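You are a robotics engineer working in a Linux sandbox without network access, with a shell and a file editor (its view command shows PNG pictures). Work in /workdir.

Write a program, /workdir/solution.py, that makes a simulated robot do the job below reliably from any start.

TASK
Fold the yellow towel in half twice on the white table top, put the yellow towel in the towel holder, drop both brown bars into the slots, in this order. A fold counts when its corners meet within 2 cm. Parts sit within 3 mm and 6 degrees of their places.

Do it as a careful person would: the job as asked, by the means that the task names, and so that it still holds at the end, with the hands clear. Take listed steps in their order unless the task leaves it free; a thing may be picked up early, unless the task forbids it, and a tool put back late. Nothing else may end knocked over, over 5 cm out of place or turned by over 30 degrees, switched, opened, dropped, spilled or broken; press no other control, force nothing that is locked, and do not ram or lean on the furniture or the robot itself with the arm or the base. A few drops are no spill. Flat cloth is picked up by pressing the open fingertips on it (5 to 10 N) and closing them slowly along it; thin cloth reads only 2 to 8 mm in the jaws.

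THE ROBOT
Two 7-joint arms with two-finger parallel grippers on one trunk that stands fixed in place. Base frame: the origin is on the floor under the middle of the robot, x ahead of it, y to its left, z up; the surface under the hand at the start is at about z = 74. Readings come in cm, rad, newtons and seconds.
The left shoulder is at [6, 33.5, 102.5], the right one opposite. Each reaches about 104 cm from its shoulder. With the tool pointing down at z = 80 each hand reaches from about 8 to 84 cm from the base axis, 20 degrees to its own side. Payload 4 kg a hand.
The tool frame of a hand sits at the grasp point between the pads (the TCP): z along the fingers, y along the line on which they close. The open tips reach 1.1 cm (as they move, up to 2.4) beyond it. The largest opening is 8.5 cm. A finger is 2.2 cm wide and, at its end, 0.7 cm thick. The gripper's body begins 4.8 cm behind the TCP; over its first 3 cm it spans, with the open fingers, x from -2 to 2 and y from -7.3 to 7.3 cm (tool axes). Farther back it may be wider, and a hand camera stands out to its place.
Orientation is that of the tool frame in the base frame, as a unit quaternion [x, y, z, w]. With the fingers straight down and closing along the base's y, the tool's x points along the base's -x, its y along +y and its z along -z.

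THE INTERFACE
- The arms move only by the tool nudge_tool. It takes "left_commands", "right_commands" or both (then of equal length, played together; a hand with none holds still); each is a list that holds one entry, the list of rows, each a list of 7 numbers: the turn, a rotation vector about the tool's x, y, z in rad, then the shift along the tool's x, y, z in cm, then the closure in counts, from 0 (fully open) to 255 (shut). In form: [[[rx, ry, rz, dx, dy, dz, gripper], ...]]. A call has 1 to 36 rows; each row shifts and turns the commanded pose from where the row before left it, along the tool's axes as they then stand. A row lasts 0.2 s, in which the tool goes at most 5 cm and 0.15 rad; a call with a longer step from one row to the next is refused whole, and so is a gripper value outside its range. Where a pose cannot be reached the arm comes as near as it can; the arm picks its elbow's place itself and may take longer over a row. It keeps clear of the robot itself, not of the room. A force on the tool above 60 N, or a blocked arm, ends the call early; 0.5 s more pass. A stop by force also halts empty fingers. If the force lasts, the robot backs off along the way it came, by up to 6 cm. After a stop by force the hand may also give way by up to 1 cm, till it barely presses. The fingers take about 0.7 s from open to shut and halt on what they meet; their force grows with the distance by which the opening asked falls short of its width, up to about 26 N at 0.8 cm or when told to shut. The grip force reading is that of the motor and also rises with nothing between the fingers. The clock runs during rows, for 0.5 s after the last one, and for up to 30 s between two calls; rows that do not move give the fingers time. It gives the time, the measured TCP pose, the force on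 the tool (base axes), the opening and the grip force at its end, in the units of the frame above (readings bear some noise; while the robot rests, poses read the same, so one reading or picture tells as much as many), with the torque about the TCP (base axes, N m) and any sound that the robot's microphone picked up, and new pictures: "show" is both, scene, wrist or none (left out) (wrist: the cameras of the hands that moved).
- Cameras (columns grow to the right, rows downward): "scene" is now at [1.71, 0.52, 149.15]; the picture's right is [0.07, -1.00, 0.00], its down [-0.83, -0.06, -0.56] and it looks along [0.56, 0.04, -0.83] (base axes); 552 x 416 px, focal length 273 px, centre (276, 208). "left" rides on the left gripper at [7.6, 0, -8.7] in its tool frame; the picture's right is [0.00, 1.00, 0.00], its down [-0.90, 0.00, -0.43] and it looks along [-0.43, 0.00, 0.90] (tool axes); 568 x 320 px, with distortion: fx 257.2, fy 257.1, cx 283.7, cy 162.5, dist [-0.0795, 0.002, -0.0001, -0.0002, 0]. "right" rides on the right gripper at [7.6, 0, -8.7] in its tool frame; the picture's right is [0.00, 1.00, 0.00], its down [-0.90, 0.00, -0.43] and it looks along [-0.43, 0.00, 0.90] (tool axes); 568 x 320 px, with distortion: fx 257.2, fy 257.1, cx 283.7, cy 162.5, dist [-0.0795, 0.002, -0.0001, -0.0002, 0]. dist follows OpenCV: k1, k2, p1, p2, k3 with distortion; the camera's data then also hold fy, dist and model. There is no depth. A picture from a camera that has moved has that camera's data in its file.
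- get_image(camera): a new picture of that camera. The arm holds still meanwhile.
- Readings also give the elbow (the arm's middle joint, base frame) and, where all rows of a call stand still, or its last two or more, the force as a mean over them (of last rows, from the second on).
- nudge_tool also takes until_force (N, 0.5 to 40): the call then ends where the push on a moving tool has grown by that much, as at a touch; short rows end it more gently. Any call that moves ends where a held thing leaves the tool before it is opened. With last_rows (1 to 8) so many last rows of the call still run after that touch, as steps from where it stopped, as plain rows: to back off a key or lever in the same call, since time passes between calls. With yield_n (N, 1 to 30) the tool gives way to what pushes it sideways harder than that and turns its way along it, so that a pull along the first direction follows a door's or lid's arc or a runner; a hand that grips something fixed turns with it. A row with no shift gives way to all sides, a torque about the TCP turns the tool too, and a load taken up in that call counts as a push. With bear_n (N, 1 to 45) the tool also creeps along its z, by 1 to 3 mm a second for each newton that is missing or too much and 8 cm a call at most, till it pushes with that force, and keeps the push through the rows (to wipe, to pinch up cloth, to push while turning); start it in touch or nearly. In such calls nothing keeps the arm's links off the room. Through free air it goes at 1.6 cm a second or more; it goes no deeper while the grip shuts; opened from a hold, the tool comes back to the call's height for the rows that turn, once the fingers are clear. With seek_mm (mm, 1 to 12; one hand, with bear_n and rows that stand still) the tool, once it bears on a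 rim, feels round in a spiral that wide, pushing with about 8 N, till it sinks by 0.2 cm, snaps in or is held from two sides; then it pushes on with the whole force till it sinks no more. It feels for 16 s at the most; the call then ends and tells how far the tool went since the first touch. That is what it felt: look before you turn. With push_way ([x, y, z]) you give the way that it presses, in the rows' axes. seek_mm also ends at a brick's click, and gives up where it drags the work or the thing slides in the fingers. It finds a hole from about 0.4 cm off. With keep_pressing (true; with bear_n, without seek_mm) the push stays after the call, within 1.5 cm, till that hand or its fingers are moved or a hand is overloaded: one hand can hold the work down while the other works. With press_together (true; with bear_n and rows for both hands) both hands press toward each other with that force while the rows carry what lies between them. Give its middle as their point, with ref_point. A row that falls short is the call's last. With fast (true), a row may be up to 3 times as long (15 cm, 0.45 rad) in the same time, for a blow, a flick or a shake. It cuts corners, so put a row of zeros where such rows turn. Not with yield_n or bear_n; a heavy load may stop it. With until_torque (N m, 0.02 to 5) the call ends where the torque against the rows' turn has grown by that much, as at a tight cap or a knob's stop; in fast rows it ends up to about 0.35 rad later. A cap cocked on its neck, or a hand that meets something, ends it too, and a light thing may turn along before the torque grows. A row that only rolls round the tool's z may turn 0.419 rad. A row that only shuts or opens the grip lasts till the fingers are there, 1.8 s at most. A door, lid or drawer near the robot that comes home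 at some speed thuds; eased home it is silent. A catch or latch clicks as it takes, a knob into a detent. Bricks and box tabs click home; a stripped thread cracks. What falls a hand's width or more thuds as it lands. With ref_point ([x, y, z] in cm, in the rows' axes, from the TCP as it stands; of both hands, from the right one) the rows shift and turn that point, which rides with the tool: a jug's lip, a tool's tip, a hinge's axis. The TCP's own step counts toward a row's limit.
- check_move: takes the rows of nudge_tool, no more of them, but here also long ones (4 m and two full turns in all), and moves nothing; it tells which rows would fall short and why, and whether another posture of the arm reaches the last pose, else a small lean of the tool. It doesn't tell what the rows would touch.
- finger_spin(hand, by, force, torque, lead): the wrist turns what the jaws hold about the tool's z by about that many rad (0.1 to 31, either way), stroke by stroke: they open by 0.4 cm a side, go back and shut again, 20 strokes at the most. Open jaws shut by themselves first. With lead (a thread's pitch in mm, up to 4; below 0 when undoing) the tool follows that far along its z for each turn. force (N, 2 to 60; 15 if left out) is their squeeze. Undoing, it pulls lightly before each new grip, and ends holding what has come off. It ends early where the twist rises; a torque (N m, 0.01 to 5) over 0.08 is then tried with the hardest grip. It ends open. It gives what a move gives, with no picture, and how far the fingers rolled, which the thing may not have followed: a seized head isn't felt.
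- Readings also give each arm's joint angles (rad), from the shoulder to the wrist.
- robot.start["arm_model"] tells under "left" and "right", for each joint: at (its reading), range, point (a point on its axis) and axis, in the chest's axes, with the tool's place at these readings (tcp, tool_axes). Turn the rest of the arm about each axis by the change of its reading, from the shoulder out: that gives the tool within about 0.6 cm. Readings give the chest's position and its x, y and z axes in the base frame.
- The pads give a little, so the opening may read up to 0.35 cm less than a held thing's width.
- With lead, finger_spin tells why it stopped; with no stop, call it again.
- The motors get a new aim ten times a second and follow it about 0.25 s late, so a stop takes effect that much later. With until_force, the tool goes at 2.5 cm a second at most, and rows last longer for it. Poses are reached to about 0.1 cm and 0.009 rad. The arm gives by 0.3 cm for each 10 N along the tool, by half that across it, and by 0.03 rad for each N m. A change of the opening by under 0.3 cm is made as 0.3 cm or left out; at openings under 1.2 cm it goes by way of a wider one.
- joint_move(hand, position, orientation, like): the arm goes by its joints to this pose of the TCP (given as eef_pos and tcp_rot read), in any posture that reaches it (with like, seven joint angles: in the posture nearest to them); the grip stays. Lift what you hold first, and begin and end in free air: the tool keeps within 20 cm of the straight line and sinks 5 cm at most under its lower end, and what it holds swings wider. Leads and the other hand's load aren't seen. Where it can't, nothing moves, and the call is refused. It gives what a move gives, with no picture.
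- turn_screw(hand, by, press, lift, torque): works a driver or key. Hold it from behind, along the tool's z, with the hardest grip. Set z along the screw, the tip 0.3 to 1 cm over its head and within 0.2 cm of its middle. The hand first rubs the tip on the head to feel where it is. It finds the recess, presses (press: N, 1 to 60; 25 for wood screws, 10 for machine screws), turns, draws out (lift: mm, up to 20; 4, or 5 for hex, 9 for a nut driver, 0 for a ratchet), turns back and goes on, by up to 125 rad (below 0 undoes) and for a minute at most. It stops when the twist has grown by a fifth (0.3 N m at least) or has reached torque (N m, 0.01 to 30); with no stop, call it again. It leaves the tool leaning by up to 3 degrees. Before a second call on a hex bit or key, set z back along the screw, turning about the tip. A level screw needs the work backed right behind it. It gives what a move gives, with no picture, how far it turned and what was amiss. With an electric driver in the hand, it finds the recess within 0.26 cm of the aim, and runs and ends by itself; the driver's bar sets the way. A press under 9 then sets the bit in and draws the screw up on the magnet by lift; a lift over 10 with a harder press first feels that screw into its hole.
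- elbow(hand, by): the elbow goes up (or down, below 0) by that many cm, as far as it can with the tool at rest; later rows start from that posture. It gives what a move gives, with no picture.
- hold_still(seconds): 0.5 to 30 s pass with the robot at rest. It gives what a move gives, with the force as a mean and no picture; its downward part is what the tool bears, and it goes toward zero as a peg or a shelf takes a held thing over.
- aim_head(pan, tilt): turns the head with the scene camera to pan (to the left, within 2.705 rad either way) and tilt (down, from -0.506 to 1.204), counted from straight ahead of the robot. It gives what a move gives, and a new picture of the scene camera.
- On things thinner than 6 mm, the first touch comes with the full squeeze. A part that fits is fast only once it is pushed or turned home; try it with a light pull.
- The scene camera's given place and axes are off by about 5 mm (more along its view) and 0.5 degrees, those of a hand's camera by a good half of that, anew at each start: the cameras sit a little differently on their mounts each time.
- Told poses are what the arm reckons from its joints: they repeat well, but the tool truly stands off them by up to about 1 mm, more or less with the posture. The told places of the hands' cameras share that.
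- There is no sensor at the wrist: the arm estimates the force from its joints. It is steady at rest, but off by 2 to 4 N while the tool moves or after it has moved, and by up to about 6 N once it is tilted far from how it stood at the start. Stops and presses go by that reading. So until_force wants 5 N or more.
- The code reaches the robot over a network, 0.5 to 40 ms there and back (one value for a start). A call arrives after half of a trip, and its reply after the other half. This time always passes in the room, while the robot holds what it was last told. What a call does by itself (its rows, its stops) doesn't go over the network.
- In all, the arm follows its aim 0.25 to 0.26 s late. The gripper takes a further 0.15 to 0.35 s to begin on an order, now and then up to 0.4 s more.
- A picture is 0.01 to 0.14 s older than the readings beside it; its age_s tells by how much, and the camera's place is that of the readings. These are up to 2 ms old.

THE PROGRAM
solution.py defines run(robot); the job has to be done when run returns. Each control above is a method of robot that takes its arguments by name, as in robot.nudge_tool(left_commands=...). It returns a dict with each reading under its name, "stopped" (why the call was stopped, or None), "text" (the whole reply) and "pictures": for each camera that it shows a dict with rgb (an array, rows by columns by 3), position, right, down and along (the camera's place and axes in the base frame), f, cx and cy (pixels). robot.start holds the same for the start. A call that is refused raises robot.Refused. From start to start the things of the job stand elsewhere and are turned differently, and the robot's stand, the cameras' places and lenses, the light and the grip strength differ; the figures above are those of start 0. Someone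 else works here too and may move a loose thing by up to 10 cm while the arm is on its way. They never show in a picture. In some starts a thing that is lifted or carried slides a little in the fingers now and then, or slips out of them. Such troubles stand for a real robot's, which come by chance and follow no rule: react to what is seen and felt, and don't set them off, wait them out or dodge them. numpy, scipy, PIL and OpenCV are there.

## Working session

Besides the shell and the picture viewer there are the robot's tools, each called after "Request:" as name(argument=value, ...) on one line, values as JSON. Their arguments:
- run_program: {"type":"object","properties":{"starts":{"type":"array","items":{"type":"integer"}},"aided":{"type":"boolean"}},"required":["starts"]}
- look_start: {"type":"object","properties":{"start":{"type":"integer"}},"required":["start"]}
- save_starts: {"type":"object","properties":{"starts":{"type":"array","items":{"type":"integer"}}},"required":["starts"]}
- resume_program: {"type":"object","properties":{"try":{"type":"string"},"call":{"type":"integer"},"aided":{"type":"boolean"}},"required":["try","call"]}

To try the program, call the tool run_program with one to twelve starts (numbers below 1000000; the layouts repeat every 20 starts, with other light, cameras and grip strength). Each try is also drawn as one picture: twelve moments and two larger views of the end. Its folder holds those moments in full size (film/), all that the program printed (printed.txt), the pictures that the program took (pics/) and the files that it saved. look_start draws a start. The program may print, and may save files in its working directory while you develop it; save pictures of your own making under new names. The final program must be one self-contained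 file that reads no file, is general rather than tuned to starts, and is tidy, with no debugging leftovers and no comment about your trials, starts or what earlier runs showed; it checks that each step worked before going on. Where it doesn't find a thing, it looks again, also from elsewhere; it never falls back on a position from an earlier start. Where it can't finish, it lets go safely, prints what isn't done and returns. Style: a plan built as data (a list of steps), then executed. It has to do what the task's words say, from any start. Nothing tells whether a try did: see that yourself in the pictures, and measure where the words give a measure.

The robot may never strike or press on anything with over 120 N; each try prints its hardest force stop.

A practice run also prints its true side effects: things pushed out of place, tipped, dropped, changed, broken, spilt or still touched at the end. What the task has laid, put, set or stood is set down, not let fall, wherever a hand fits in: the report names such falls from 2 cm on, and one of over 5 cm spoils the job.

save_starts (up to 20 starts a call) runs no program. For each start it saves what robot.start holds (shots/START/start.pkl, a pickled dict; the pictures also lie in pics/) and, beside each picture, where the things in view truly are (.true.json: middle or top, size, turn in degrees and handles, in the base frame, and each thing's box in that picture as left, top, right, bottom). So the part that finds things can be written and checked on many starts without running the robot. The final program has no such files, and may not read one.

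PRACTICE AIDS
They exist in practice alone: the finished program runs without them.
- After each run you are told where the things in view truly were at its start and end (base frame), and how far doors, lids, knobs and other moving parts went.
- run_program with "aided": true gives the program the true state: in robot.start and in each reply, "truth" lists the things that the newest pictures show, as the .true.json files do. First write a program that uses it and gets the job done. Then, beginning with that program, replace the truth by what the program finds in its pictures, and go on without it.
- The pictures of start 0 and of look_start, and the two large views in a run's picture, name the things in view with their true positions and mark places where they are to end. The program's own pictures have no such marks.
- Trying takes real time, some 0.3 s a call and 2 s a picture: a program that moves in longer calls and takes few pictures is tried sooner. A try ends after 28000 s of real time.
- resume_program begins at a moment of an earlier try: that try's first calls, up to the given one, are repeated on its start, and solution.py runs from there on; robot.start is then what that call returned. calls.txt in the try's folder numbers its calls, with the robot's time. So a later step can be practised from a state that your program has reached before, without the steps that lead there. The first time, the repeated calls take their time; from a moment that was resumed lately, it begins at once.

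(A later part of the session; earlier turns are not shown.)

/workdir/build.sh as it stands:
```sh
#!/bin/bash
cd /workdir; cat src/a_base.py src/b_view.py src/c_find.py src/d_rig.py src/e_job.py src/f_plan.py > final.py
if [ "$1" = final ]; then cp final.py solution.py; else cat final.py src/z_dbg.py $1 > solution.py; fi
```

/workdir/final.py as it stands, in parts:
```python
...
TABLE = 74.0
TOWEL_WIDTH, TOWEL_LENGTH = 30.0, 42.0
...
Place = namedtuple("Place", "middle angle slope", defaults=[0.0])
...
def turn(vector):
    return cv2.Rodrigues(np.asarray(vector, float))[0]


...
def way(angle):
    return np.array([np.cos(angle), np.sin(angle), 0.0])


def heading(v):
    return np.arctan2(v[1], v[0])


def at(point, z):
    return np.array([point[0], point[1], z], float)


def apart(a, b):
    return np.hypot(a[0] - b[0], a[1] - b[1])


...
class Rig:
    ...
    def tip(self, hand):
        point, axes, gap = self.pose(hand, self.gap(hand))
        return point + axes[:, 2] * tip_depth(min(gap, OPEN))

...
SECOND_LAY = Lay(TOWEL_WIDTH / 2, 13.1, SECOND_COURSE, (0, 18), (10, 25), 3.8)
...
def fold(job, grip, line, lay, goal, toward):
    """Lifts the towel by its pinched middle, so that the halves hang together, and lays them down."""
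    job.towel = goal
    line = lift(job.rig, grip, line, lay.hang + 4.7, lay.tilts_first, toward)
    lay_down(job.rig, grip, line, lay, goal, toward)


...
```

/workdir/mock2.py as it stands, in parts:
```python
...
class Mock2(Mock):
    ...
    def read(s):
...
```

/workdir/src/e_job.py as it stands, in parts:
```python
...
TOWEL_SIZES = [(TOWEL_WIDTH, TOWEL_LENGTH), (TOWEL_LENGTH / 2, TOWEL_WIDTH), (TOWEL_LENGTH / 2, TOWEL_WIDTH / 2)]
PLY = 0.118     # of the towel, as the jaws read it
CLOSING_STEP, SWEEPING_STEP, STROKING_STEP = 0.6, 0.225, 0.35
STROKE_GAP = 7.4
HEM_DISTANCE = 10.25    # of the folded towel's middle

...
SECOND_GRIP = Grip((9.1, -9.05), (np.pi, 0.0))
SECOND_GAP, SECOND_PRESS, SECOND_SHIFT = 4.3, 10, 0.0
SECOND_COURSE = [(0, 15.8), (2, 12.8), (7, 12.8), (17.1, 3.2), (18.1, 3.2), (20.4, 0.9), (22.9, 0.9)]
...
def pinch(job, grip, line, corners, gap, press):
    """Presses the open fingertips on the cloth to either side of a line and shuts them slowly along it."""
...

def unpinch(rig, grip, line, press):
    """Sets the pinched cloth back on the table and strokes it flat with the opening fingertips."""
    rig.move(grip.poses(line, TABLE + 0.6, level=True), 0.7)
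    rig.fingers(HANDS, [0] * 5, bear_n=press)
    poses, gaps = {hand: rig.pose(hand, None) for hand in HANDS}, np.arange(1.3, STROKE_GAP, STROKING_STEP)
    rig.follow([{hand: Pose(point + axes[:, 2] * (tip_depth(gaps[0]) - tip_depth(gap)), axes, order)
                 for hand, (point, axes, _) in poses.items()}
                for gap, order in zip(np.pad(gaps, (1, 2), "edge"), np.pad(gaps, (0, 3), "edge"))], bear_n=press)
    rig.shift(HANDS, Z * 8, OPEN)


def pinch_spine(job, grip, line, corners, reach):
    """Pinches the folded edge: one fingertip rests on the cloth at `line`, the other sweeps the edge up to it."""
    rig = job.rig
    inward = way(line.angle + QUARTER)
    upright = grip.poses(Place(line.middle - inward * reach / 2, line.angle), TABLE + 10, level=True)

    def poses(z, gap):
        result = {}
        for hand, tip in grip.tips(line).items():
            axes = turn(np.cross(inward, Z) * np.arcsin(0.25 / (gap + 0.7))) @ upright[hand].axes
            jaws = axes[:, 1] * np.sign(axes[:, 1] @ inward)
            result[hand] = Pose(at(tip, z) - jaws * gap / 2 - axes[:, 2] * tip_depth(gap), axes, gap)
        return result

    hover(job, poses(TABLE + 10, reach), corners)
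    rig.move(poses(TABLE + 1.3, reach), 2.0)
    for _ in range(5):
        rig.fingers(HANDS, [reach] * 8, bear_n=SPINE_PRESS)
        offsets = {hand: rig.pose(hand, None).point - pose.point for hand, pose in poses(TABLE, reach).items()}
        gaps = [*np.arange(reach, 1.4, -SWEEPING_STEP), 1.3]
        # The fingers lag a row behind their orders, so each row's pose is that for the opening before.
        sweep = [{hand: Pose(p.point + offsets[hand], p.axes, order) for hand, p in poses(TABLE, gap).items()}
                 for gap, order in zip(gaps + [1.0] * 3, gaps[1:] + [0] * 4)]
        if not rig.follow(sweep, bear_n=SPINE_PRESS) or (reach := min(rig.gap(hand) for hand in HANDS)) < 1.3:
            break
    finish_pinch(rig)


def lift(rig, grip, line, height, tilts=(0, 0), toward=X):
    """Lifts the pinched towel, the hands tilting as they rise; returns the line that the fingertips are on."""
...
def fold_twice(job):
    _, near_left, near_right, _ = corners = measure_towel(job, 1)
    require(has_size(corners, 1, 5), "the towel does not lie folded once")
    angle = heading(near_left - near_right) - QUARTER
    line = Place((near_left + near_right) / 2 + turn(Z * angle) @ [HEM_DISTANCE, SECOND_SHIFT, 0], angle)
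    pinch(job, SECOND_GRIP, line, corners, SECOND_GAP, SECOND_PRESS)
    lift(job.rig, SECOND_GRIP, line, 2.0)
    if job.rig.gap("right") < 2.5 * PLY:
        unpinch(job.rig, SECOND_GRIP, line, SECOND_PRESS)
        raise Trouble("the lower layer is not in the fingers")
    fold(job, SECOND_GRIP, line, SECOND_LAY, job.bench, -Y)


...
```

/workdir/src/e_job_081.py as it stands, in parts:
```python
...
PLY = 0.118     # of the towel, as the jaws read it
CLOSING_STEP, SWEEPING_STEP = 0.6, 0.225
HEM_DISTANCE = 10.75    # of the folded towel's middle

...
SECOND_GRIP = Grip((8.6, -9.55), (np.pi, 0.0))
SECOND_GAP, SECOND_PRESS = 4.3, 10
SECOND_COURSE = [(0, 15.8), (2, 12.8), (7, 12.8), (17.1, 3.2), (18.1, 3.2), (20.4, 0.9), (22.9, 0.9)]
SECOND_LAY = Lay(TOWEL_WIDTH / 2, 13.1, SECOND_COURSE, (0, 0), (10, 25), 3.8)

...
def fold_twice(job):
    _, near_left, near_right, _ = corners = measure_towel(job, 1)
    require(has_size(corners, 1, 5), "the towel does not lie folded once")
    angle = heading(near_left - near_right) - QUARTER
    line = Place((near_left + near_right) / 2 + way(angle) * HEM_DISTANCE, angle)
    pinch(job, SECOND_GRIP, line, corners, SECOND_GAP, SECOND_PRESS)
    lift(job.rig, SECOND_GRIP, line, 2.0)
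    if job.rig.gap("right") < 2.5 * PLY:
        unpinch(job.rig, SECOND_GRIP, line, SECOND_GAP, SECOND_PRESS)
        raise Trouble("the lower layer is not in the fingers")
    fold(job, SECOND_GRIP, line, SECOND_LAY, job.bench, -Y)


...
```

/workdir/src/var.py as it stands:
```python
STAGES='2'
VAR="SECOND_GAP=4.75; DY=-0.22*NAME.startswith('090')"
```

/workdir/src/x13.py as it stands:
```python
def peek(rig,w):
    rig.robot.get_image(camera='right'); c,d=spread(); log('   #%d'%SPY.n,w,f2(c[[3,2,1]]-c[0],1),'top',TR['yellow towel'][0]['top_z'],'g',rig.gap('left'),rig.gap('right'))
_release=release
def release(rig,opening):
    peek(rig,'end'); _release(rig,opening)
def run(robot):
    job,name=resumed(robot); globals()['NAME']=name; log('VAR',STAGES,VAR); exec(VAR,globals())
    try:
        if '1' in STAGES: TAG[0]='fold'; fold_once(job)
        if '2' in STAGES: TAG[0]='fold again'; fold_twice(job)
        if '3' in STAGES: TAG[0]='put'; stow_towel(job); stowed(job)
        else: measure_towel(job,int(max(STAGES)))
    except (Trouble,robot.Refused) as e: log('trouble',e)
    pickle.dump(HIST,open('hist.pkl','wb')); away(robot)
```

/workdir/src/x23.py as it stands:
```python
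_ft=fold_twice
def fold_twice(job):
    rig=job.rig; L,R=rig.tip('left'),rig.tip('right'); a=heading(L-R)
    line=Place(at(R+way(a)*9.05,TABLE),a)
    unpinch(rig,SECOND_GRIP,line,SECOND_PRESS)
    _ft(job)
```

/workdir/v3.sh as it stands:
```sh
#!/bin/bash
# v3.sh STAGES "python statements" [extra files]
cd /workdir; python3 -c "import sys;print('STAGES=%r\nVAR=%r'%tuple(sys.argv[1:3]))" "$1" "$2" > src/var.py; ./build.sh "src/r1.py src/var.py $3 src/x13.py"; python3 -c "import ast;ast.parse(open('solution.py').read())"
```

```bash
cd /workdir && for d in $(ls -d runs/* | tail -2); do echo $d; cut -c1-150 $d/log.txt | tail -n +3; done
```

```text
runs/100_start165
 #4 towel sides [20.4,29.7,20.7,29.5] mid-err [-0.0,-0.1] own [[0.4,-0.1,-0.1],[0.3,-29.7,-0.1],[-0.2,-30.0,0.1]] F1 0.4 0.6 M 30.0 top 75.3
   #12 gaps 0.44 0.64 6.6 13.5
   #0 peek tip-mid -0.27 -0.37 inset 1.49 1.04 take [2.0,0.9,2.3,2.4]
   #14 hang [[1.2,1.2,-0.1],[0.9,-25.2,-0.1],[0.6,-25.5,0.1]] gaps 0.33 0.64 2.8 12.9
   #16 hang [[2.6,0.1,-3.7],[1.7,-1.3,-0.5],[1.0,-1.5,-0.2]] gaps 0.33 0.53 3.7 26.4
trouble -
runs/101_start158
 #4 towel sides [20.4,29.4,20.3,29.7] mid-err [0.2,-0.1] own [[0.5,-0.5,-0.2],[1.5,-29.8,-0.2],[0.3,-30.0,-0.2]] F1 0.7 1.2 M 30.0 top 75.6
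   #12 gaps 0.32 0.32 41.4 17.7
   #0 peek tip-mid 0.06 0.21 inset 1.49 0.64 take [1.7,1.3,1.9,2.1]
   #14 hang [[0.5,0.0,-0.1],[1.7,-26.3,-0.1],[0.7,-26.3,0.0]] gaps 0.32 0.32 42.0 17.0
   #16 hang [[1.0,-1.4,-0.9],[1.3,-2.2,-0.6],[0.1,-2.2,0.0]] gaps 0.32 0.28 41.6 16.3
trouble -
```

```bash
cd /workdir && python3 - <<'E'
s=open('src/e_job.py').read()
s=s.replace("SECOND_GAP, SECOND_PRESS, SECOND_SHIFT = 4.3, 10, 0.0","SECOND_GAP, SECOND_PRESS = 4.3, 10")
old=s[s.index("    line = Place((near_left + near_right) / 2 + turn(Z * angle) @ [HEM_DISTANCE, SECOND_SHIFT, 0], angle)"):s.index("    lift(job.rig, SECOND_GRIP, line, 2.0)")]
new='''    line = Place((near_left + near_right) / 2 + way(angle) * HEM_DISTANCE, angle)
    slack = np.clip(FLAT_HEM - apart(near_left, near_right), 0, 1.6)     # taken up by a ridge along the line
    pinch(job, SECOND_GRIP, line, corners, SECOND_GAP - slack, SECOND_PRESS)
'''
s=s.replace(old,new).replace("SECOND_GAP, SECOND_PRESS = 4.3, 10\n","SECOND_GAP, SECOND_PRESS = 4.3, 10\nFLAT_HEM = TOWEL_WIDTH - 0.4\n")
open('src/e_job.py','w').write(s)
E
grep -h "towel sides \[2[01]" runs/0[789]*/log.txt | grep -o "sides \[[^]]*\]" | awk -F, '{print $2}' | sort | uniq -c | tr '\n' ';'
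python3 mkres2.py 090_165:57 090_166:57 083_140:57 083_158:61 > src/r1.py && ./v3.sh 2 "pass" src/x23.py
```

```text
      2 14.7;     24 14.8;     54 14.9;     14 15.0;      8 15.1;      5 15.2;      2 15.4;      2 15.6;      1 27.7;      1 27.9;      1 28.0;      1 28.1;      1 28.2;      1 28.3;      1 28.4;      2 28.8;      4 29.0;      2 29.1;      3 29.2;      3 29.3;     12 29.4;     12 29.5;     42 29.6;     52 29.7;      7 29.8;      1 29.9;      1 9.5;      1 9.6;      3 9.7;
```

Request:
resume_program(try="090_start165", call=57, aided=true)

```text
start 165: the program ran to its end; ended at 196 s after 36 calls; force stops 0; side effects: none; picture: runs/102_start165/film.png
truly, at the start (base frame, cm): yellow towel middle [50.0, 3.5, 74.1], its own corners [[64.6, 24.3, 74.1], [35.4, 24.3, 74.1], [35.4, -17.1, 74.1], [64.7, -17.4, 74.1]], 99% lying open; white table top top [63.5, -16.5, 74.0], turned 90.0 degrees; towel holder top [49.0, 40.5, 74.8], turned 90.0 degrees; holder bar middle [42.3, -20.3, 75.0], turned -175.0 degrees; holder bar middle [54.1, -27.3, 75.0], turned -167.0 degrees; towel holder middle [49.0, 40.5, 77.0], turned -90.0 degrees; teal mailer left inner wall middle [43.5, -38.8, 74.1], turned to 0.0 degrees (shut 90.0, open 0.0); teal mailer left wall top middle [43.5, -41.7, 74.1], turned to 0.0 degrees (shut 90.0, open 0.0); teal mailer left back ear middle [51.4, -45.4, 74.1], turned to 0.0 degrees (shut 90.0, open 0.0); teal mailer left outer wall middle [43.5, -44.7, 74.1], turned to -0.0 degrees (shut 90.0, open 0.0); teal mailer left lid wing middle [59.6, -46.6, 74.1], turned to 0.0 degrees (shut 90.0, open 0.0)
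truly, at the end (base frame, cm): yellow towel middle [49.7, 10.5, 74.4], its own corners [[39.4, 17.6, 74.5], [39.7, 17.3, 74.1], [40.1, 17.5, 74.2], [39.9, 17.5, 74.4]], 26% lying open; white table top top [63.5, -16.5, 74.0], turned 90.0 degrees; towel holder top [49.0, 40.5, 74.8], turned 90.0 degrees; holder bar middle [42.3, -20.3, 75.0], turned -175.0 degrees; holder bar middle [54.1, -27.3, 75.0], turned -167.0 degrees; towel holder middle [49.0, 40.5, 77.0], turned -90.0 degrees; teal mailer right front ear middle [35.6, -66.6, 74.1], turned to -0.0 degrees (shut 90.0, open 0.0); teal mailer right inner wall middle [43.5, -73.1, 74.1], turned to 0.0 degrees (shut 90.0, open 0.0)
truly, parts that move: teal mailer left inner wall turns from 90 (shut) to 0 (open) degrees: 0 at the start, 0 to 0 on the way, 0 at the end; teal mailer left wall top turns from 90 (shut) to 0 (open) degrees: 0 at the start, 0 to 0 on the way, 0 at the end; teal mailer left back ear turns from 90 (shut) to 0 (open) degrees: 0 at the start, 0 to 0 on the way, 0 at the end; teal mailer left outer wall turns from 90 (shut) to 0 (open) degrees: -0 at the start, -0 to -0 on the way, -0 at the end; teal mailer left lid wing turns from 90 (shut) to 0 (open) degrees: 0 at the start, 0 to 0 on the way, 0 at the end; teal mailer left front ear turns from 90 (shut) to 0 (open) degrees: -0 at the start, -0 to -0 on the way, -0 at the end; teal mailer right front ear turns from 90 (shut) to 0 (open) degrees: -0 at the start, -0 to -0 on the way, -0 at the end; teal mailer right outer wall turns from 90 (shut) to 0 (open) degrees: -0 at the start, -0 to -0 on the way, -0 at the end
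```

Request:
resume_program(try="083_start158", call=61, aided=true)

```text
start 158: the program ran to its end; ended at 188 s after 27 calls; force stops 0; side effects: none; picture: runs/103_start158/film.png
truly, at the start (base frame, cm): yellow towel middle [38.2, 4.9, 74.1], its own corners [[54.9, 24.1, 74.1], [25.8, 27.1, 74.1], [21.5, -14.0, 74.1], [50.6, -17.4, 74.1]], 100% lying open; white table top top [53.5, -16.5, 74.0], turned 90.0 degrees; towel holder top [39.0, 40.5, 74.8], turned 90.0 degrees; holder bar middle [48.7, -23.0, 75.0], turned 176.0 degrees; holder bar middle [47.7, -30.1, 75.0], turned -177.0 degrees; towel holder middle [39.0, 40.5, 77.0], turned -90.0 degrees; teal mailer left inner wall middle [33.5, -38.8, 74.1], turned to 0.0 degrees (shut 90.0, open 0.0); teal mailer left lid wing middle [49.6, -46.6, 74.1], turned to 0.0 degrees (shut 90.0, open 0.0); teal mailer left back ear middle [41.4, -45.4, 74.1], turned to 0.0 degrees (shut 90.0, open 0.0); teal mailer left wall top middle [33.5, -41.8, 74.1], turned to 0.0 degrees (shut 90.0, open 0.0); teal mailer left outer wall middle [33.5, -44.7, 74.1], turned to -0.0 degrees (shut 90.0, open 0.0)
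truly, at the end (base frame, cm): yellow towel middle [45.9, 9.7, 74.2], its own corners [[35.5, 24.3, 74.3], [35.9, -5.0, 74.2], [36.9, -5.0, 74.1], [35.9, 23.8, 74.1]], 50% lying open; white table top top [53.5, -16.5, 74.0], turned 90.0 degrees; towel holder top [39.0, 40.5, 74.8], turned 90.0 degrees; holder bar middle [48.7, -23.0, 75.0], turned 176.0 degrees; holder bar middle [47.7, -30.1, 75.0], turned -177.0 degrees; teal mailer right front ear middle [25.6, -66.6, 74.1], turned to -0.0 degrees (shut 90.0, open 0.0); towel holder middle [39.0, 40.5, 77.0], turned -90.0 degrees; teal mailer right inner wall middle [33.5, -73.2, 74.1], turned to 0.0 degrees (shut 90.0, open 0.0); teal mailer front wall middle [25.5, -56.0, 74.1], turned to 0.0 degrees (shut 90.0, open 0.0); teal mailer right wall top middle [33.5, -70.2, 74.1], turned to 0.0 degrees (shut 90.0, open 0.0); teal mailer right outer wall middle [33.5, -67.2, 74.1], turned to -0.0 degrees (shut 90.0, open 0.0); filter lever middle [28.6, -101.0, 74.9], turned -120.0 degrees; sesame brittle packet middle [38.5, -83.2, 75.3], turned -2.0 degrees; teal mailer middle [33.5, -56.0, 74.1], turned -90.0 degrees
truly, parts that move: teal mailer left inner wall turns from 90 (shut) to 0 (open) degrees: 0 at the start, 0 to 0 on the way, 0 at the end; teal mailer left lid wing turns from 90 (shut) to 0 (open) degrees: 0 at the start, 0 to 0 on the way, 0 at the end; teal mailer left back ear turns from 90 (shut) to 0 (open) degrees: 0 at the start, 0 to 0 on the way, 0 at the end; teal mailer left wall top turns from 90 (shut) to 0 (open) degrees: 0 at the start, 0 to 0 on the way, 0 at the end; teal mailer left outer wall turns from 90 (shut) to 0 (open) degrees: -0 at the start, -0 to -0 on the way, -0 at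 the end; teal mailer left front ear turns from 90 (shut) to 0 (open) degrees: -0 at the start, -0 to -0 on the way, -0 at the end; teal mailer right outer wall turns from 90 (shut) to 0 (open) degrees: -0 at the start, -0 to -0 on the way, -0 at the end; teal mailer right front ear turns from 90 (shut) to 0 (open) degrees: -0 at the start, -0 to -0 on the way, -0 at the end
```

```bash
cd /workdir && for d in $(ls -d runs/* | tail -2); do echo $d; cut -c1-150 $d/log.txt | tail -n +3; done
```

```text
runs/102_start165
 #8 towel sides [20.8,28.8,20.4,29.6] mid-err [0.1,-0.0] own [[0.4,-0.1,-0.1],[-0.1,-28.2,-0.1],[-0.1,-29.0,0.1]] F1 0.4 0.8 M 29.0 top 75.2
   #16 gaps 0.4 0.35 26.0 5.6
   #18 hang [[0.6,0.2,-0.1],[0.7,-25.3,-0.1],[0.8,-26.2,0.0]] gaps 0.35 0.33 26.0 4.3
   #20 hang [[1.0,-0.2,-0.3],[1.0,-0.5,-0.8],[0.6,-0.6,-0.8]] gaps 0.4 0.33 25.1 4.6
   #23 end [[0.6,-0.1,-0.1],[0.8,-0.1,-0.3],[0.4,-0.3,-0.4]] top 76.3 g 0.4 0.35
 #31 towel sides [20.6,14.7,21.7,15.2] mid-err [-0.0,-0.2] own [[0.5,-0.1,-0.1],[0.7,-0.1,-0.3],[0.3,-0.3,-0.4]] F1 0.5 0.5 M 0.8 top 75.8
runs/103_start158
 #8 towel sides [20.6,29.4,20.5,28.3] mid-err [0.1,0.0] own [[0.6,0.2,-0.1],[1.7,-29.1,-0.1],[0.7,-29.2,0.0]] F1 0.6 1.0 M 29.4 top 75.5
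   #16 gaps 0.32 0.28 7.7 11.9
   #18 hang [[0.9,0.4,-0.2],[2.5,-26.0,-0.2],[1.6,-26.0,-0.1]] gaps 0.28 0.28 6.2 11.8
trouble the lower layer is not in the fingers
```

```bash
cd /workdir && python3 mkres2.py 090_166:57 071_96:57 083_140:57 > src/r1.py && ./v3.sh 2 "pass" src/x23.py
```

```text
(no output)
```

Request:
resume_program(try="090_start166", call=57, aided=true)

```text
start 166: the program ran to its end; ended at 176 s after 36 calls; force stops 0; side effects: none; picture: runs/104_start166/film.png
truly, at the start (base frame, cm): yellow towel middle [50.0, -1.5, 74.1], its own corners [[64.7, 19.3, 74.1], [35.4, 19.3, 74.1], [35.3, -22.1, 74.1], [64.6, -22.4, 74.1]], 99% lying open; white table top top [63.5, -21.5, 74.0], turned 90.0 degrees; towel holder top [49.0, 35.5, 74.8], turned 90.0 degrees; holder bar middle [43.8, -25.8, 75.0], turned 174.0 degrees; holder bar middle [51.7, -37.4, 75.0], turned 157.0 degrees; towel holder middle [49.0, 35.5, 77.0], turned -90.0 degrees; teal mailer left inner wall middle [43.5, -43.8, 74.1], turned to 0.0 degrees (shut 90.0, open 0.0); teal mailer left wall top middle [43.5, -46.8, 74.1], turned to 0.0 degrees (shut 90.0, open 0.0); teal mailer left outer wall middle [43.5, -49.7, 74.1], turned to -0.0 degrees (shut 90.0, open 0.0); teal mailer left back ear middle [51.4, -50.4, 74.1], turned to 0.0 degrees (shut 90.0, open 0.0); teal mailer left front ear middle [35.6, -50.4, 74.1], turned to -0.0 degrees (shut 90.0, open 0.0); teal mailer left lid wing middle [59.6, -51.6, 74.1], turned to 0.0 degrees (shut 90.0, open 0.0)
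truly, at the end (base frame, cm): yellow towel middle [50.0, 5.4, 74.4], its own corners [[39.6, 12.7, 74.6], [39.8, 11.4, 74.1], [40.3, 12.3, 74.2], [40.5, 12.4, 74.4]], 26% lying open; white table top top [63.5, -21.5, 74.0], turned 90.0 degrees; towel holder top [49.0, 35.5, 74.8], turned 90.0 degrees; holder bar middle [43.8, -25.8, 75.0], turned 174.0 degrees; holder bar middle [51.7, -37.4, 75.0], turned 157.0 degrees; towel holder middle [49.0, 35.5, 77.0], turned -90.0 degrees; teal mailer right front ear middle [35.6, -71.6, 74.1], turned to -0.0 degrees (shut 90.0, open 0.0); teal mailer front wall middle [35.5, -61.0, 74.1], turned to 0.0 degrees (shut 90.0, open 0.0); teal mailer right inner wall middle [43.5, -78.2, 74.1], turned to 0.0 degrees (shut 90.0, open 0.0); teal mailer right wall top middle [43.5, -75.2, 74.1], turned to 0.0 degrees (shut 90.0, open 0.0)
truly, parts that move: teal mailer left inner wall turns from 90 (shut) to 0 (open) degrees: 0 at the start, 0 to 0 on the way, 0 at the end; teal mailer left wall top turns from 90 (shut) to 0 (open) degrees: 0 at the start, 0 to 0 on the way, 0 at the end; teal mailer left outer wall turns from 90 (shut) to 0 (open) degrees: -0 at the start, -0 to -0 on the way, -0 at the end; teal mailer left back ear turns from 90 (shut) to 0 (open) degrees: 0 at the start, 0 to 0 on the way, 0 at the end; teal mailer left front ear turns from 90 (shut) to 0 (open) degrees: -0 at the start, -0 to -0 on the way, -0 at the end; teal mailer left lid wing turns from 90 (shut) to 0 (open) degrees: 0 at the start, 0 to 0 on the way, 0 at the end; teal mailer front wall turns from 90 (shut) to 0 (open) degrees: 0 at the start, 0 to 0 on the way, 0 at the end; teal mailer right front ear turns from 90 (shut) to 0 (open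) degrees: -0 at the start, -0 to -0 on the way, -0 at the end
```

Request:
resume_program(try="071_start96", call=57, aided=true)

```text
start 96: the program ran to its end; ended at 185 s after 27 calls; force stops 0; side effects: none; picture: runs/105_start96/film.png
truly, at the start (base frame, cm): yellow towel middle [43.5, 0.1, 74.1], its own corners [[58.2, 20.9, 74.1], [28.9, 20.9, 74.1], [28.8, -20.4, 74.1], [58.1, -20.8, 74.1]], 99% lying open; white table top top [58.5, -21.5, 74.0], turned 90.0 degrees; towel holder top [44.0, 35.5, 74.8], turned 90.0 degrees; holder bar middle [53.2, -25.1, 75.0], turned 180.0 degrees; holder bar middle [56.6, -37.9, 75.0], turned 20.0 degrees; towel holder middle [44.0, 35.5, 77.0], turned -90.0 degrees; teal mailer left inner wall middle [38.5, -43.8, 74.1], turned to 0.0 degrees (shut 90.0, open 0.0); teal mailer left wall top middle [38.5, -46.7, 74.1], turned to 0.0 degrees (shut 90.0, open 0.0); teal mailer left back ear middle [46.4, -50.4, 74.1], turned to 0.0 degrees (shut 90.0, open 0.0); teal mailer left outer wall middle [38.5, -49.7, 74.1], turned to -0.0 degrees (shut 90.0, open 0.0); teal mailer left lid wing middle [54.6, -51.6, 74.1], turned to 0.0 degrees (shut 90.0, open 0.0)
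truly, at the end (base frame, cm): yellow towel middle [49.0, 5.4, 74.2], its own corners [[38.0, 19.0, 74.1], [38.8, -8.9, 74.3], [39.1, -8.1, 74.1], [39.3, 19.8, 74.1]], 50% lying open; white table top top [58.5, -21.5, 74.0], turned 90.0 degrees; towel holder top [44.0, 35.5, 74.8], turned 90.0 degrees; holder bar middle [53.2, -25.1, 75.0], turned 180.0 degrees; teal mailer right front ear middle [30.6, -71.6, 74.1], turned to -0.0 degrees (shut 90.0, open 0.0); towel holder middle [44.0, 35.5, 77.0], turned -90.0 degrees; teal mailer front wall middle [30.5, -61.0, 74.1], turned to 0.0 degrees (shut 90.0, open 0.0); teal mailer right inner wall middle [38.5, -78.2, 74.1], turned to 0.0 degrees (shut 90.0, open 0.0); teal mailer right wall top middle [38.5, -75.2, 74.1], turned to 0.0 degrees (shut 90.0, open 0.0); teal mailer right outer wall middle [38.5, -72.2, 74.1], turned to -0.0 degrees (shut 90.0, open 0.0); teal mailer middle [38.5, -61.0, 74.1], turned -90.0 degrees
truly, parts that move: teal mailer left inner wall turns from 90 (shut) to 0 (open) degrees: 0 at the start, 0 to 0 on the way, 0 at the end; teal mailer left wall top turns from 90 (shut) to 0 (open) degrees: 0 at the start, 0 to 0 on the way, 0 at the end; teal mailer left back ear turns from 90 (shut) to 0 (open) degrees: 0 at the start, 0 to 0 on the way, 0 at the end; teal mailer left outer wall turns from 90 (shut) to 0 (open) degrees: -0 at the start, -0 to -0 on the way, -0 at the end; teal mailer left lid wing turns from 90 (shut) to 0 (open) degrees: 0 at the start, 0 to 0 on the way, 0 at the end; teal mailer front wall turns from 90 (shut) to 0 (open) degrees: 0 at the start, 0 to 0 on the way, 0 at the end; teal mailer left front ear turns from 90 (shut) to 0 (open) degrees: -0 at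 the start, -0 to -0 on the way, -0 at the end; teal mailer back wall turns from 90 (shut) to 0 (open) degrees: -0 at the start, -0 to -0 on the way, -0 at the end
```

```bash
cd /workdir && for d in $(ls -d runs/* | tail -2); do echo $d; cut -c1-150 $d/log.txt | tail -n +3; done
```

```text
runs/104_start166
 #8 towel sides [20.8,29.3,20.4,28.6] mid-err [-0.3,0.0] own [[0.5,-0.2,-0.2],[0.9,-28.7,-0.2],[0.5,-29.3,0.0]] F1 0.6 0.7 M 29.3 top 75.1
   #16 gaps 0.24 0.33 39.7 39.4
   #18 hang [[0.8,-0.3,-0.1],[0.7,-25.7,-0.1],[0.2,-26.1,0.1]] gaps 0.24 0.33 39.9 39.8
   #20 hang [[0.8,-0.2,0.2],[0.7,-1.2,-0.5],[0.3,-1.4,-0.2]] gaps 0.24 0.33 40.2 39.4
   #23 end [[0.9,-0.3,-0.2],[0.7,-0.4,-0.4],[0.2,-1.3,-0.5]] top 76.7 g 0.24 0.33
 #31 towel sides [20.8,14.9,21.2,15.4] mid-err [-0.2,-0.1] own [[0.9,-0.3,-0.2],[0.7,-0.4,-0.4],[0.2,-1.3,-0.5]] F1 1.0 1.0 M 1.4 top 76.3
runs/105_start96
 #8 towel sides [20.7,29.2,20.5,28.9] mid-err [-0.1,0.2] own [[0.5,0.0,-0.1],[0.4,-28.7,-0.1],[0.2,-29.2,0.1]] F1 0.5 0.6 M 29.2 top 75.0
   #16 gaps 0.25 0.25 44.0 43.5
   #18 hang [[0.5,0.2,-0.1],[0.8,-25.7,-0.1],[0.7,-26.2,0.1]] gaps 0.25 0.25 43.6 44.1
trouble the lower layer is not in the fingers
```

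```bash
cd /workdir && cat > src/x24.py <<'E'
def fold_twice(job):
    rig=job.rig; L,R=rig.tip('left'),rig.tip('right'); a=heading(L-R)
    line=Place(at(R+way(a)*9.05,TABLE),a)
    fold(job, SECOND_GRIP, line, SECOND_LAY, job.bench, -Y)
E
./v3.sh 2 "pass" src/x24.py
```

```text
(no output)
```

Request:
resume_program(try="090_start166", call=57, aided=true)

```text
start 166: the program ran to its end; ended at 148 s after 18 calls; force stops 0; side effects: none; picture: runs/106_start166/film.png
truly, at the start (base frame, cm): yellow towel middle [50.0, -1.5, 74.1], its own corners [[64.7, 19.3, 74.1], [35.4, 19.3, 74.1], [35.3, -22.1, 74.1], [64.6, -22.4, 74.1]], 99% lying open; white table top top [63.5, -21.5, 74.0], turned 90.0 degrees; towel holder top [49.0, 35.5, 74.8], turned 90.0 degrees; holder bar middle [43.8, -25.8, 75.0], turned 174.0 degrees; holder bar middle [51.7, -37.4, 75.0], turned 157.0 degrees; towel holder middle [49.0, 35.5, 77.0], turned -90.0 degrees; teal mailer left inner wall middle [43.5, -43.8, 74.1], turned to 0.0 degrees (shut 90.0, open 0.0); teal mailer left wall top middle [43.5, -46.8, 74.1], turned to 0.0 degrees (shut 90.0, open 0.0); teal mailer left outer wall middle [43.5, -49.7, 74.1], turned to -0.0 degrees (shut 90.0, open 0.0); teal mailer left back ear middle [51.4, -50.4, 74.1], turned to 0.0 degrees (shut 90.0, open 0.0); teal mailer left front ear middle [35.6, -50.4, 74.1], turned to -0.0 degrees (shut 90.0, open 0.0); teal mailer left lid wing middle [59.6, -51.6, 74.1], turned to 0.0 degrees (shut 90.0, open 0.0)
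truly, at the end (base frame, cm): yellow towel middle [49.9, 5.6, 74.4], its own corners [[39.7, 12.8, 74.6], [39.6, 11.7, 74.1], [40.0, 12.8, 74.2], [40.5, 12.7, 74.4]], 26% lying open; white table top top [63.5, -21.5, 74.0], turned 90.0 degrees; towel holder top [49.0, 35.5, 74.8], turned 90.0 degrees; holder bar middle [43.8, -25.8, 75.0], turned 174.0 degrees; holder bar middle [51.7, -37.4, 75.0], turned 157.0 degrees; towel holder middle [49.0, 35.5, 77.0], turned -90.0 degrees; teal mailer right front ear middle [35.6, -71.6, 74.1], turned to -0.0 degrees (shut 90.0, open 0.0); teal mailer front wall middle [35.5, -61.0, 74.1], turned to 0.0 degrees (shut 90.0, open 0.0); teal mailer right inner wall middle [43.5, -78.2, 74.1], turned to 0.0 degrees (shut 90.0, open 0.0); teal mailer right wall top middle [43.5, -75.2, 74.1], turned to 0.0 degrees (shut 90.0, open 0.0)
truly, parts that move: teal mailer left inner wall turns from 90 (shut) to 0 (open) degrees: 0 at the start, 0 to 0 on the way, 0 at the end; teal mailer left wall top turns from 90 (shut) to 0 (open) degrees: 0 at the start, 0 to 0 on the way, 0 at the end; teal mailer left outer wall turns from 90 (shut) to 0 (open) degrees: -0 at the start, -0 to -0 on the way, -0 at the end; teal mailer left back ear turns from 90 (shut) to 0 (open) degrees: 0 at the start, 0 to 0 on the way, 0 at the end; teal mailer left front ear turns from 90 (shut) to 0 (open) degrees: -0 at the start, -0 to -0 on the way, -0 at the end; teal mailer left lid wing turns from 90 (shut) to 0 (open) degrees: 0 at the start, 0 to 0 on the way, 0 at the end; teal mailer right front ear turns from 90 (shut) to 0 (open) degrees: -0 at the start, -0 to -0 on the way, -0 at the end; teal mailer right outer wall turns from 90 (shut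) to 0 (open) degrees: -0 at the start, -0 to -0 on the way, -0 at the end
```

Request:
resume_program(try="071_start96", call=57, aided=true)

```text
start 96: the program ran to its end; ended at 149 s after 18 calls; force stops 0; side effects: none; picture: runs/107_start96/film.png
truly, at the start (base frame, cm): yellow towel middle [43.5, 0.1, 74.1], its own corners [[58.2, 20.9, 74.1], [28.9, 20.9, 74.1], [28.8, -20.4, 74.1], [58.1, -20.8, 74.1]], 99% lying open; white table top top [58.5, -21.5, 74.0], turned 90.0 degrees; towel holder top [44.0, 35.5, 74.8], turned 90.0 degrees; holder bar middle [53.2, -25.1, 75.0], turned 180.0 degrees; holder bar middle [56.6, -37.9, 75.0], turned 20.0 degrees; towel holder middle [44.0, 35.5, 77.0], turned -90.0 degrees; teal mailer left inner wall middle [38.5, -43.8, 74.1], turned to 0.0 degrees (shut 90.0, open 0.0); teal mailer left wall top middle [38.5, -46.7, 74.1], turned to 0.0 degrees (shut 90.0, open 0.0); teal mailer left back ear middle [46.4, -50.4, 74.1], turned to 0.0 degrees (shut 90.0, open 0.0); teal mailer left outer wall middle [38.5, -49.7, 74.1], turned to -0.0 degrees (shut 90.0, open 0.0); teal mailer left lid wing middle [54.6, -51.6, 74.1], turned to 0.0 degrees (shut 90.0, open 0.0)
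truly, at the end (base frame, cm): yellow towel middle [50.0, 5.4, 74.4], its own corners [[39.7, 12.9, 74.5], [40.1, 12.0, 74.1], [40.5, 12.9, 74.2], [40.7, 13.0, 74.4]], 27% lying open; white table top top [58.5, -21.5, 74.0], turned 90.0 degrees; towel holder top [44.0, 35.5, 74.8], turned 90.0 degrees; holder bar middle [53.2, -25.1, 75.0], turned 180.0 degrees; holder bar middle [56.6, -37.9, 75.0], turned 20.0 degrees; teal mailer right front ear middle [30.6, -71.6, 74.1], turned to -0.0 degrees (shut 90.0, open 0.0); towel holder middle [44.0, 35.5, 77.0], turned -90.0 degrees; teal mailer front wall middle [30.5, -61.0, 74.1], turned to 0.0 degrees (shut 90.0, open 0.0); teal mailer right inner wall middle [38.5, -78.2, 74.1], turned to 0.0 degrees (shut 90.0, open 0.0); teal mailer right wall top middle [38.5, -75.2, 74.1], turned to 0.0 degrees (shut 90.0, open 0.0); teal mailer right outer wall middle [38.5, -72.2, 74.1], turned to -0.0 degrees (shut 90.0, open 0.0); teal mailer left front ear middle [30.6, -50.4, 74.1], turned to -0.0 degrees (shut 90.0, open 0.0); teal mailer middle [38.5, -61.0, 74.1], turned -90.0 degrees
truly, parts that move: teal mailer left inner wall turns from 90 (shut) to 0 (open) degrees: 0 at the start, 0 to 0 on the way, 0 at the end; teal mailer left wall top turns from 90 (shut) to 0 (open) degrees: 0 at the start, 0 to 0 on the way, 0 at the end; teal mailer left back ear turns from 90 (shut) to 0 (open) degrees: 0 at the start, 0 to 0 on the way, 0 at the end; teal mailer left outer wall turns from 90 (shut) to 0 (open) degrees: -0 at the start, -0 to -0 on the way, -0 at the end; teal mailer left lid wing turns from 90 (shut) to 0 (open) degrees: 0 at the start, 0 to 0 on the way, 0 at the end; teal mailer left front ear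 turns from 90 (shut) to 0 (open) degrees: -0 at the start, -0 to -0 on the way, -0 at the end; teal mailer front wall turns from 90 (shut) to 0 (open) degrees: 0 at the start, 0 to 0 on the way, 0 at the end; teal mailer right front ear turns from 90 (shut) to 0 (open) degrees: -0 at the start, -0 to -0 on the way, -0 at the end
```

```bash
cd /workdir && for d in $(ls -d runs/* | tail -2); do echo $d; cut -c1-150 $d/log.txt | tail -n +3; done
```

```text
runs/106_start166
   #2 hang [[1.1,-0.7,-0.2],[0.4,-1.0,-0.6],[0.2,-1.4,-0.3]] gaps 0.27 0.27 6.2 8.6
   #5 end [[0.8,-0.1,-0.2],[0.3,0.0,-0.4],[-0.1,-1.1,-0.5]] top 76.2 g 0.27 0.33
 #13 towel sides [20.6,15.1,21.3,15.1] mid-err [-0.2,-0.1] own [[0.8,-0.1,-0.2],[0.3,0.0,-0.4],[-0.1,-1.1,-0.5]] F1 0.8 1.2 M 1.4 top 75.7
runs/107_start96
   #2 hang [[1.2,-0.6,-0.2],[0.5,-1.3,-0.6],[0.3,-1.5,-0.4]] gaps 0.2 0.28 43.9 7.3
   #5 end [[1.0,0.1,-0.2],[0.8,0.1,-0.4],[0.4,-0.8,-0.5]] top 76.3 g 0.2 0.31
 #13 towel sides [20.9,15.2,21.1,15.4] mid-err [0.1,0.0] own [[1.0,0.1,-0.1],[0.8,0.0,-0.3],[0.4,-0.9,-0.4]] F1 1.0 1.0 M 1.2 top 76.0
```

```bash
cd /workdir && python3 mkres2.py 090_165:57 083_158:61 > src/r1.py && ./v3.sh 2 "pass" src/x24.py; grep -h "hang\|VAR" runs/08[4-9]*/log.txt | cut -c1-140
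```

```text
VAR 23 pass
VAR 23 pass
   #2 hang [[15.6,6.6,-4.8],[9.3,-6.7,-4.8],[0.6,-0.5,-0.4]] gaps 0.28 0.24 4.6 17.5
VAR 2 PLY=0; SECOND_GAP=5.8; SECOND_LAY=SECOND_LAY._replace(hang=12.2,course=[(r,h-0.9*(h>12)) for r,h in SECOND_COURSE])
   #14 hang [[0.5,-0.1,-0.1],[1.5,-25.4,-0.1],[0.2,-24.8,-0.1]] gaps 0.32 0.92 41.8 37.3
   #16 hang [[0.8,-0.2,-0.5],[1.3,-1.3,-0.6],[-0.4,-1.3,0.8]] gaps 0.32 0.92 41.6 37.0
VAR 2 PLY=0; SECOND_GAP=5.8; SECOND_LAY=SECOND_LAY._replace(hang=12.2,course=[(r,h-0.9*(h>12)) for r,h in SECOND_COURSE])
   #14 hang [[0.6,-0.1,-0.1],[1.1,-26.2,-0.1],[-0.1,-25.7,-0.1]] gaps 0.36 1.12 23.8 23.7
   #16 hang [[8.4,5.8,-3.5],[9.0,-1.6,-3.5],[-0.7,-1.4,1.2]] gaps 0.36 1.12 23.7 24.0
VAR 2 SECOND_GRIP=SECOND_GRIP._replace(spans=(8.6,-9.1))
   #14 hang [[0.7,0.3,-0.1],[1.7,-26.6,-0.1],[0.8,-26.6,0.0]] gaps 0.24 0.28 7.2 6.5
   #16 hang [[16.2,7.6,-4.8],[10.2,-6.2,-4.6],[0.4,-0.8,-0.5]] gaps 0.24 0.28 7.3 6.5
VAR 2 DY=-0.3
   #14 hang [[0.5,-0.3,-0.2],[1.6,-26.6,-0.2],[0.6,-26.6,-0.1]] gaps 0.2 0.4 41.8 41.8
   #16 hang [[0.7,-1.0,-0.4],[0.5,-1.7,-0.2],[-0.1,-1.9,-0.1]] gaps 0.2 0.4 41.9 41.7
```

Request:
resume_program(try="090_start165", call=57, aided=true)

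```text
start 165: the program ran to its end; ended at 147 s after 18 calls; force stops 0; side effects: none; picture: runs/108_start165/film.png
truly, at the start (base frame, cm): yellow towel middle [50.0, 3.5, 74.1], its own corners [[64.6, 24.3, 74.1], [35.4, 24.3, 74.1], [35.4, -17.1, 74.1], [64.7, -17.4, 74.1]], 99% lying open; white table top top [63.5, -16.5, 74.0], turned 90.0 degrees; towel holder top [49.0, 40.5, 74.8], turned 90.0 degrees; holder bar middle [42.3, -20.3, 75.0], turned -175.0 degrees; holder bar middle [54.1, -27.3, 75.0], turned -167.0 degrees; towel holder middle [49.0, 40.5, 77.0], turned -90.0 degrees; teal mailer left inner wall middle [43.5, -38.8, 74.1], turned to 0.0 degrees (shut 90.0, open 0.0); teal mailer left wall top middle [43.5, -41.7, 74.1], turned to 0.0 degrees (shut 90.0, open 0.0); teal mailer left back ear middle [51.4, -45.4, 74.1], turned to 0.0 degrees (shut 90.0, open 0.0); teal mailer left outer wall middle [43.5, -44.7, 74.1], turned to -0.0 degrees (shut 90.0, open 0.0); teal mailer left lid wing middle [59.6, -46.6, 74.1], turned to 0.0 degrees (shut 90.0, open 0.0)
truly, at the end (base frame, cm): yellow towel middle [49.6, 10.5, 74.4], its own corners [[39.0, 17.4, 74.5], [39.2, 16.3, 74.1], [39.7, 17.0, 74.2], [39.8, 17.4, 74.4]], 26% lying open; white table top top [63.5, -16.5, 74.0], turned 90.0 degrees; towel holder top [49.0, 40.5, 74.8], turned 90.0 degrees; holder bar middle [42.3, -20.3, 75.0], turned -175.0 degrees; holder bar middle [54.1, -27.3, 75.0], turned -167.0 degrees; towel holder middle [49.0, 40.5, 77.0], turned -90.0 degrees; teal mailer right front ear middle [35.6, -66.6, 74.1], turned to -0.0 degrees (shut 90.0, open 0.0); teal mailer right inner wall middle [43.5, -73.1, 74.1],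 turned to 0.0 degrees (shut 90.0, open 0.0)
truly, parts that move: teal mailer left inner wall turns from 90 (shut) to 0 (open) degrees: 0 at the start, 0 to 0 on the way, 0 at the end; teal mailer left wall top turns from 90 (shut) to 0 (open) degrees: 0 at the start, 0 to 0 on the way, 0 at the end; teal mailer left back ear turns from 90 (shut) to 0 (open) degrees: 0 at the start, 0 to 0 on the way, 0 at the end; teal mailer left outer wall turns from 90 (shut) to 0 (open) degrees: -0 at the start, -0 to -0 on the way, -0 at the end; teal mailer left lid wing turns from 90 (shut) to 0 (open) degrees: 0 at the start, 0 to 0 on the way, 0 at the end; teal mailer left front ear turns from 90 (shut) to 0 (open) degrees: -0 at the start, -0 to -0 on the way, -0 at the end; teal mailer right front ear turns from 90 (shut) to 0 (open) degrees: -0 at the start, -0 to -0 on the way, -0 at the end; teal mailer right outer wall turns from 90 (shut) to 0 (open) degrees: -0 at the start, -0 to -0 on the way, -0 at the end
```

```bash
cd /workdir && for d in $(ls -d runs/* | tail -1); do echo $d; cut -c1-150 $d/log.txt | tail -n +3; done
```

```text
runs/108_start165
   #2 hang [[0.4,-0.5,-0.1],[0.6,-1.4,-0.8],[0.0,-1.5,-0.6]] gaps 0.33 0.24 25.8 26.0
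   #5 end [[0.8,0.0,-0.1],[0.7,-0.3,-0.3],[0.3,-1.1,-0.4]] top 76.2 g 0.35 0.29
 #13 towel sides [20.8,15.1,21.4,14.8] mid-err [0.0,-0.3] own [[0.8,0.0,-0.1],[0.7,-0.4,-0.3],[0.2,-1.1,-0.4]] F1 0.8 0.9 M 1.3 top 76.3
```

```bash
cd /workdir && python3 - <<'E'
s=open('src/e_job.py').read()
a=s.index('def unpinch('); b=s.index('def pinch_spine(')
open('src/x25_unpinch.py','w').write(s[a:b])
s=s[:a]+s[b:]
a=s.index("    slack = np.clip("); b=s.index("    fold(job, SECOND_GRIP")
s=s[:a]+"    pinch(job, SECOND_GRIP, line, corners, SECOND_GAP, SECOND_PRESS)\n"+s[b:]
s=s.replace("FLAT_HEM = TOWEL_WIDTH - 0.4\n","").replace("CLOSING_STEP, SWEEPING_STEP, STROKING_STEP = 0.6, 0.225, 0.35\nSTROKE_GAP = 7.4\n","CLOSING_STEP, SWEEPING_STEP = 0.6, 0.225\n").replace("PLY = 0.118     # of the towel, as the jaws read it\n","")
open('src/e_job.py','w').write(s)
E
grep -n "PLY" src/[a-f]_*.py | grep -v "_0\|old\|wide"; cat t30.py; python3 t30.py 083; python3 t30.py 090
```

```text
import sys,pickle,glob,numpy as np
from t14 import tw,tip
def f(v): return '['+' '.join('%4.1f'%x for x in v)+']'
def M(e): return np.linalg.norm(e[:,None]-e[None],axis=2).max()
for run in sys.argv[1:]:
  for d in sorted(glob.glob(f'runs/{run}_start*'),key=lambda d:int(d.split('start')[1])):
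    H=pickle.load(open(d+'/hist.pkl','rb')); S=[(h['tag'],tw(h['r']),H[i-1]) for i,h in enumerate(H) if h['pic'] and tw(h['r']) is not None]
    F2=[(c,h) for t,c,h in S if 'again' in t]; T=[(c,h) for t,c,h in S if 'put' in t]
    if not F2: continue
    hang=[(c,h) for c,h in F2 if c[:,2].min()>77]; laid=F2[-1][0]; s=d[5:].replace('start','').ljust(8)
    if hang: c,h=hang[-1]; s+=' hangz '+f(tip(h['r'],'right')[0][2]-c[:,2])+' g%.2f'%h['r']['right_finger_gap']
    s+=' laid y'+f((laid-laid[0])[[3,2,1],1])+' z'+f(laid[[0,3,2,1],2]-74)+' M%.1f'%M(laid)
    th=[c for c,h in T if c[:,2].min()>80]
    if th: e=T[-1][0]; s+=' Thang z'+f((th[0]-th[0][0])[[3,2,1],2])+' end y'+f((e-e[0])[[3,2,1],1])+' M%.1f'%M(e)
    print(s)
083_140  laid y[ 3.5 -3.9 -5.4] z[ 0.1  0.1  0.1  0.1] M22.0
083_141  hangz [13.2 13.5 13.5 13.1] g0.52 laid y[-0.3 -0.2 -1.0] z[ 0.5  0.4  0.2  0.1] M1.1 Thang z[-0.1 -0.3 -0.7] end y[-0.2 -0.4 -0.5] M0.7
083_143  hangz [12.9 13.2 13.4 13.0] g0.40 laid y[-0.2 -0.2 -1.1] z[ 0.8  0.5  0.2  0.1] M1.3 Thang z[-0.1 -0.3 -0.6] end y[-0.1 -0.3 -0.1] M0.9
083_144  hangz [13.1 13.4 13.4 13.1] g0.44 laid y[-0.2 -0.4 -0.8] z[ 0.5  0.4  0.2  0.1] M0.9 Thang z[-0.1 -0.3 -0.8] end y[-0.1 -0.3 -0.1] M0.7
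083_145  hangz [13.1 13.5 13.6 13.6] g0.48 laid y[ 0.3 -0.1 -0.4] z[ 0.6  0.4  0.2  0.1] M0.8 Thang z[-1.6 -1.7 -1.2] end y[ 0.5  1.5  0.5] M2.3
083_147  hangz [13.1 13.3 13.4 13.1] g0.48 laid y[-0.3 -0.4 -1.0] z[ 0.8  0.3  0.2  0.1] M1.2 Thang z[-0.1 -0.3 -0.6] end y[-0.2 -0.3 -0.4] M0.7
083_151  hangz [13.1 13.4 13.5 13.2] g0.45 laid y[-0.3 -0.3 -0.7] z[ 0.8  0.4  0.2  0.1] M1.0 Thang z[-0.3 -0.4 -0.8] end y[ 0.0 -0.2 -0.1] M0.8
083_152  hangz [13.3 13.5 13.5 13.2] g0.48 laid y[-0.2 -0.3 -0.7] z[ 0.6  0.4  0.2  0.1] M0.9 Thang z[ 0.0 -0.2 -0.6] end y[-0.2 -0.3 -0.4] M0.7
083_158  laid y[ 0.3 -27.9 -27.5] z[ 0.2  0.1  0.1  0.2] M28.2
083_159  hangz [12.9 13.4 13.5 13.1] g0.35 laid y[-0.2 -0.1 -0.8] z[ 0.8  0.4  0.2  0.1] M1.1 Thang z[-0.2 -0.4 -0.6] end y[ 0.0 -0.2 -0.2] M1.1
090_160  hangz [13.2 13.4 13.6 13.2] g0.53 laid y[-0.2 -0.2 -0.9] z[ 0.6  0.4  0.2  0.1] M1.0 Thang z[-0.2 -0.4 -1.0] end y[-0.1 -0.3 -0.3] M0.8
090_162  hangz [13.1 13.5 13.8 13.7] g0.51 laid y[ 0.1  0.0 -0.6] z[ 0.5  0.4  0.2  0.1] M0.9 Thang z[-0.2 -0.4 -0.6] end y[ 0.0 -0.2 -0.3] M0.9
090_165  laid y[ 7.0  4.0 -4.1] z[ 0.1  1.5  0.1  0.1] M17.1
090_166  hangz [13.2 13.5 13.5 13.1] g0.36 laid y[-0.2 -0.1 -0.8] z[ 0.2  0.1  0.2  0.1] M2.0 Thang z[-0.2 -0.4 -0.7] end y[-0.2 -0.3 -0.4] M1.8
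090_168  hangz [13.2 13.3 13.4 13.2] g0.43 laid y[-0.2 -0.3 -0.9] z[ 0.6  0.4  0.2  0.1] M1.0 Thang z[ 0.0 -0.2 -0.6] end y[ 0.0 -0.2 -0.4] M1.4
090_169  hangz [13.1 13.3 13.3 13.1] g0.49 laid y[-0.2 -0.2 -0.9] z[ 0.5  0.4  0.2  0.1] M1.0 Thang z[-0.3 -0.4 -0.4] end y[-0.1 -0.2 -0.4] M0.7
090_170  hangz [12.9 13.3 13.5 13.1] g0.36 laid y[-0.2 -0.4 -1.1] z[ 0.6  0.4  0.2  0.1] M1.2 Thang z[-0.2 -0.3 -0.7] end y[-0.1 -0.4 -0.2] M0.8
090_173  hangz [13.2 13.3 13.5 13.2] g0.48 laid y[-0.2 -0.3 -0.9] z[ 0.6  0.4  0.2  0.1] M1.0 Thang z[-0.2 -0.3 -0.7] end y[-0.1 -0.3 -0.1] M0.9
090_174  hangz [13.0 13.4 13.4 13.1] g0.36 laid y[-0.2 -0.2 -0.9] z[ 0.6  0.4  0.2  0.1] M1.0 Thang z[ 0.0 -0.2 -0.4] end y[-0.2 -0.3 -0.2] M1.0
090_176  hangz [13.1 13.4 13.5 13.1] g0.40 laid y[-0.2 -0.2 -0.8] z[ 0.6  0.4  0.2  0.1] M1.0 Thang z[-0.1 -0.4 -0.3] end y[-0.2 -0.2 -0.5] M0.6
090_177  hangz [13.0 13.3 13.5 13.2] g0.37 laid y[-0.1 -0.4 -1.1] z[ 0.6  0.4  0.2  0.1] M1.2 Thang z[-0.5 -0.5  0.1] end y[ 0.1  0.0 -1.2] M1.5
090_178  hangz [12.7 13.5 13.4 13.1] g0.36 laid y[-0.1  0.0 -0.9] z[ 0.7  0.5  0.2  0.1] M1.1 Thang z[-0.2 -0.3 -0.7] end y[-0.2 -0.3 -0.4] M0.7
```

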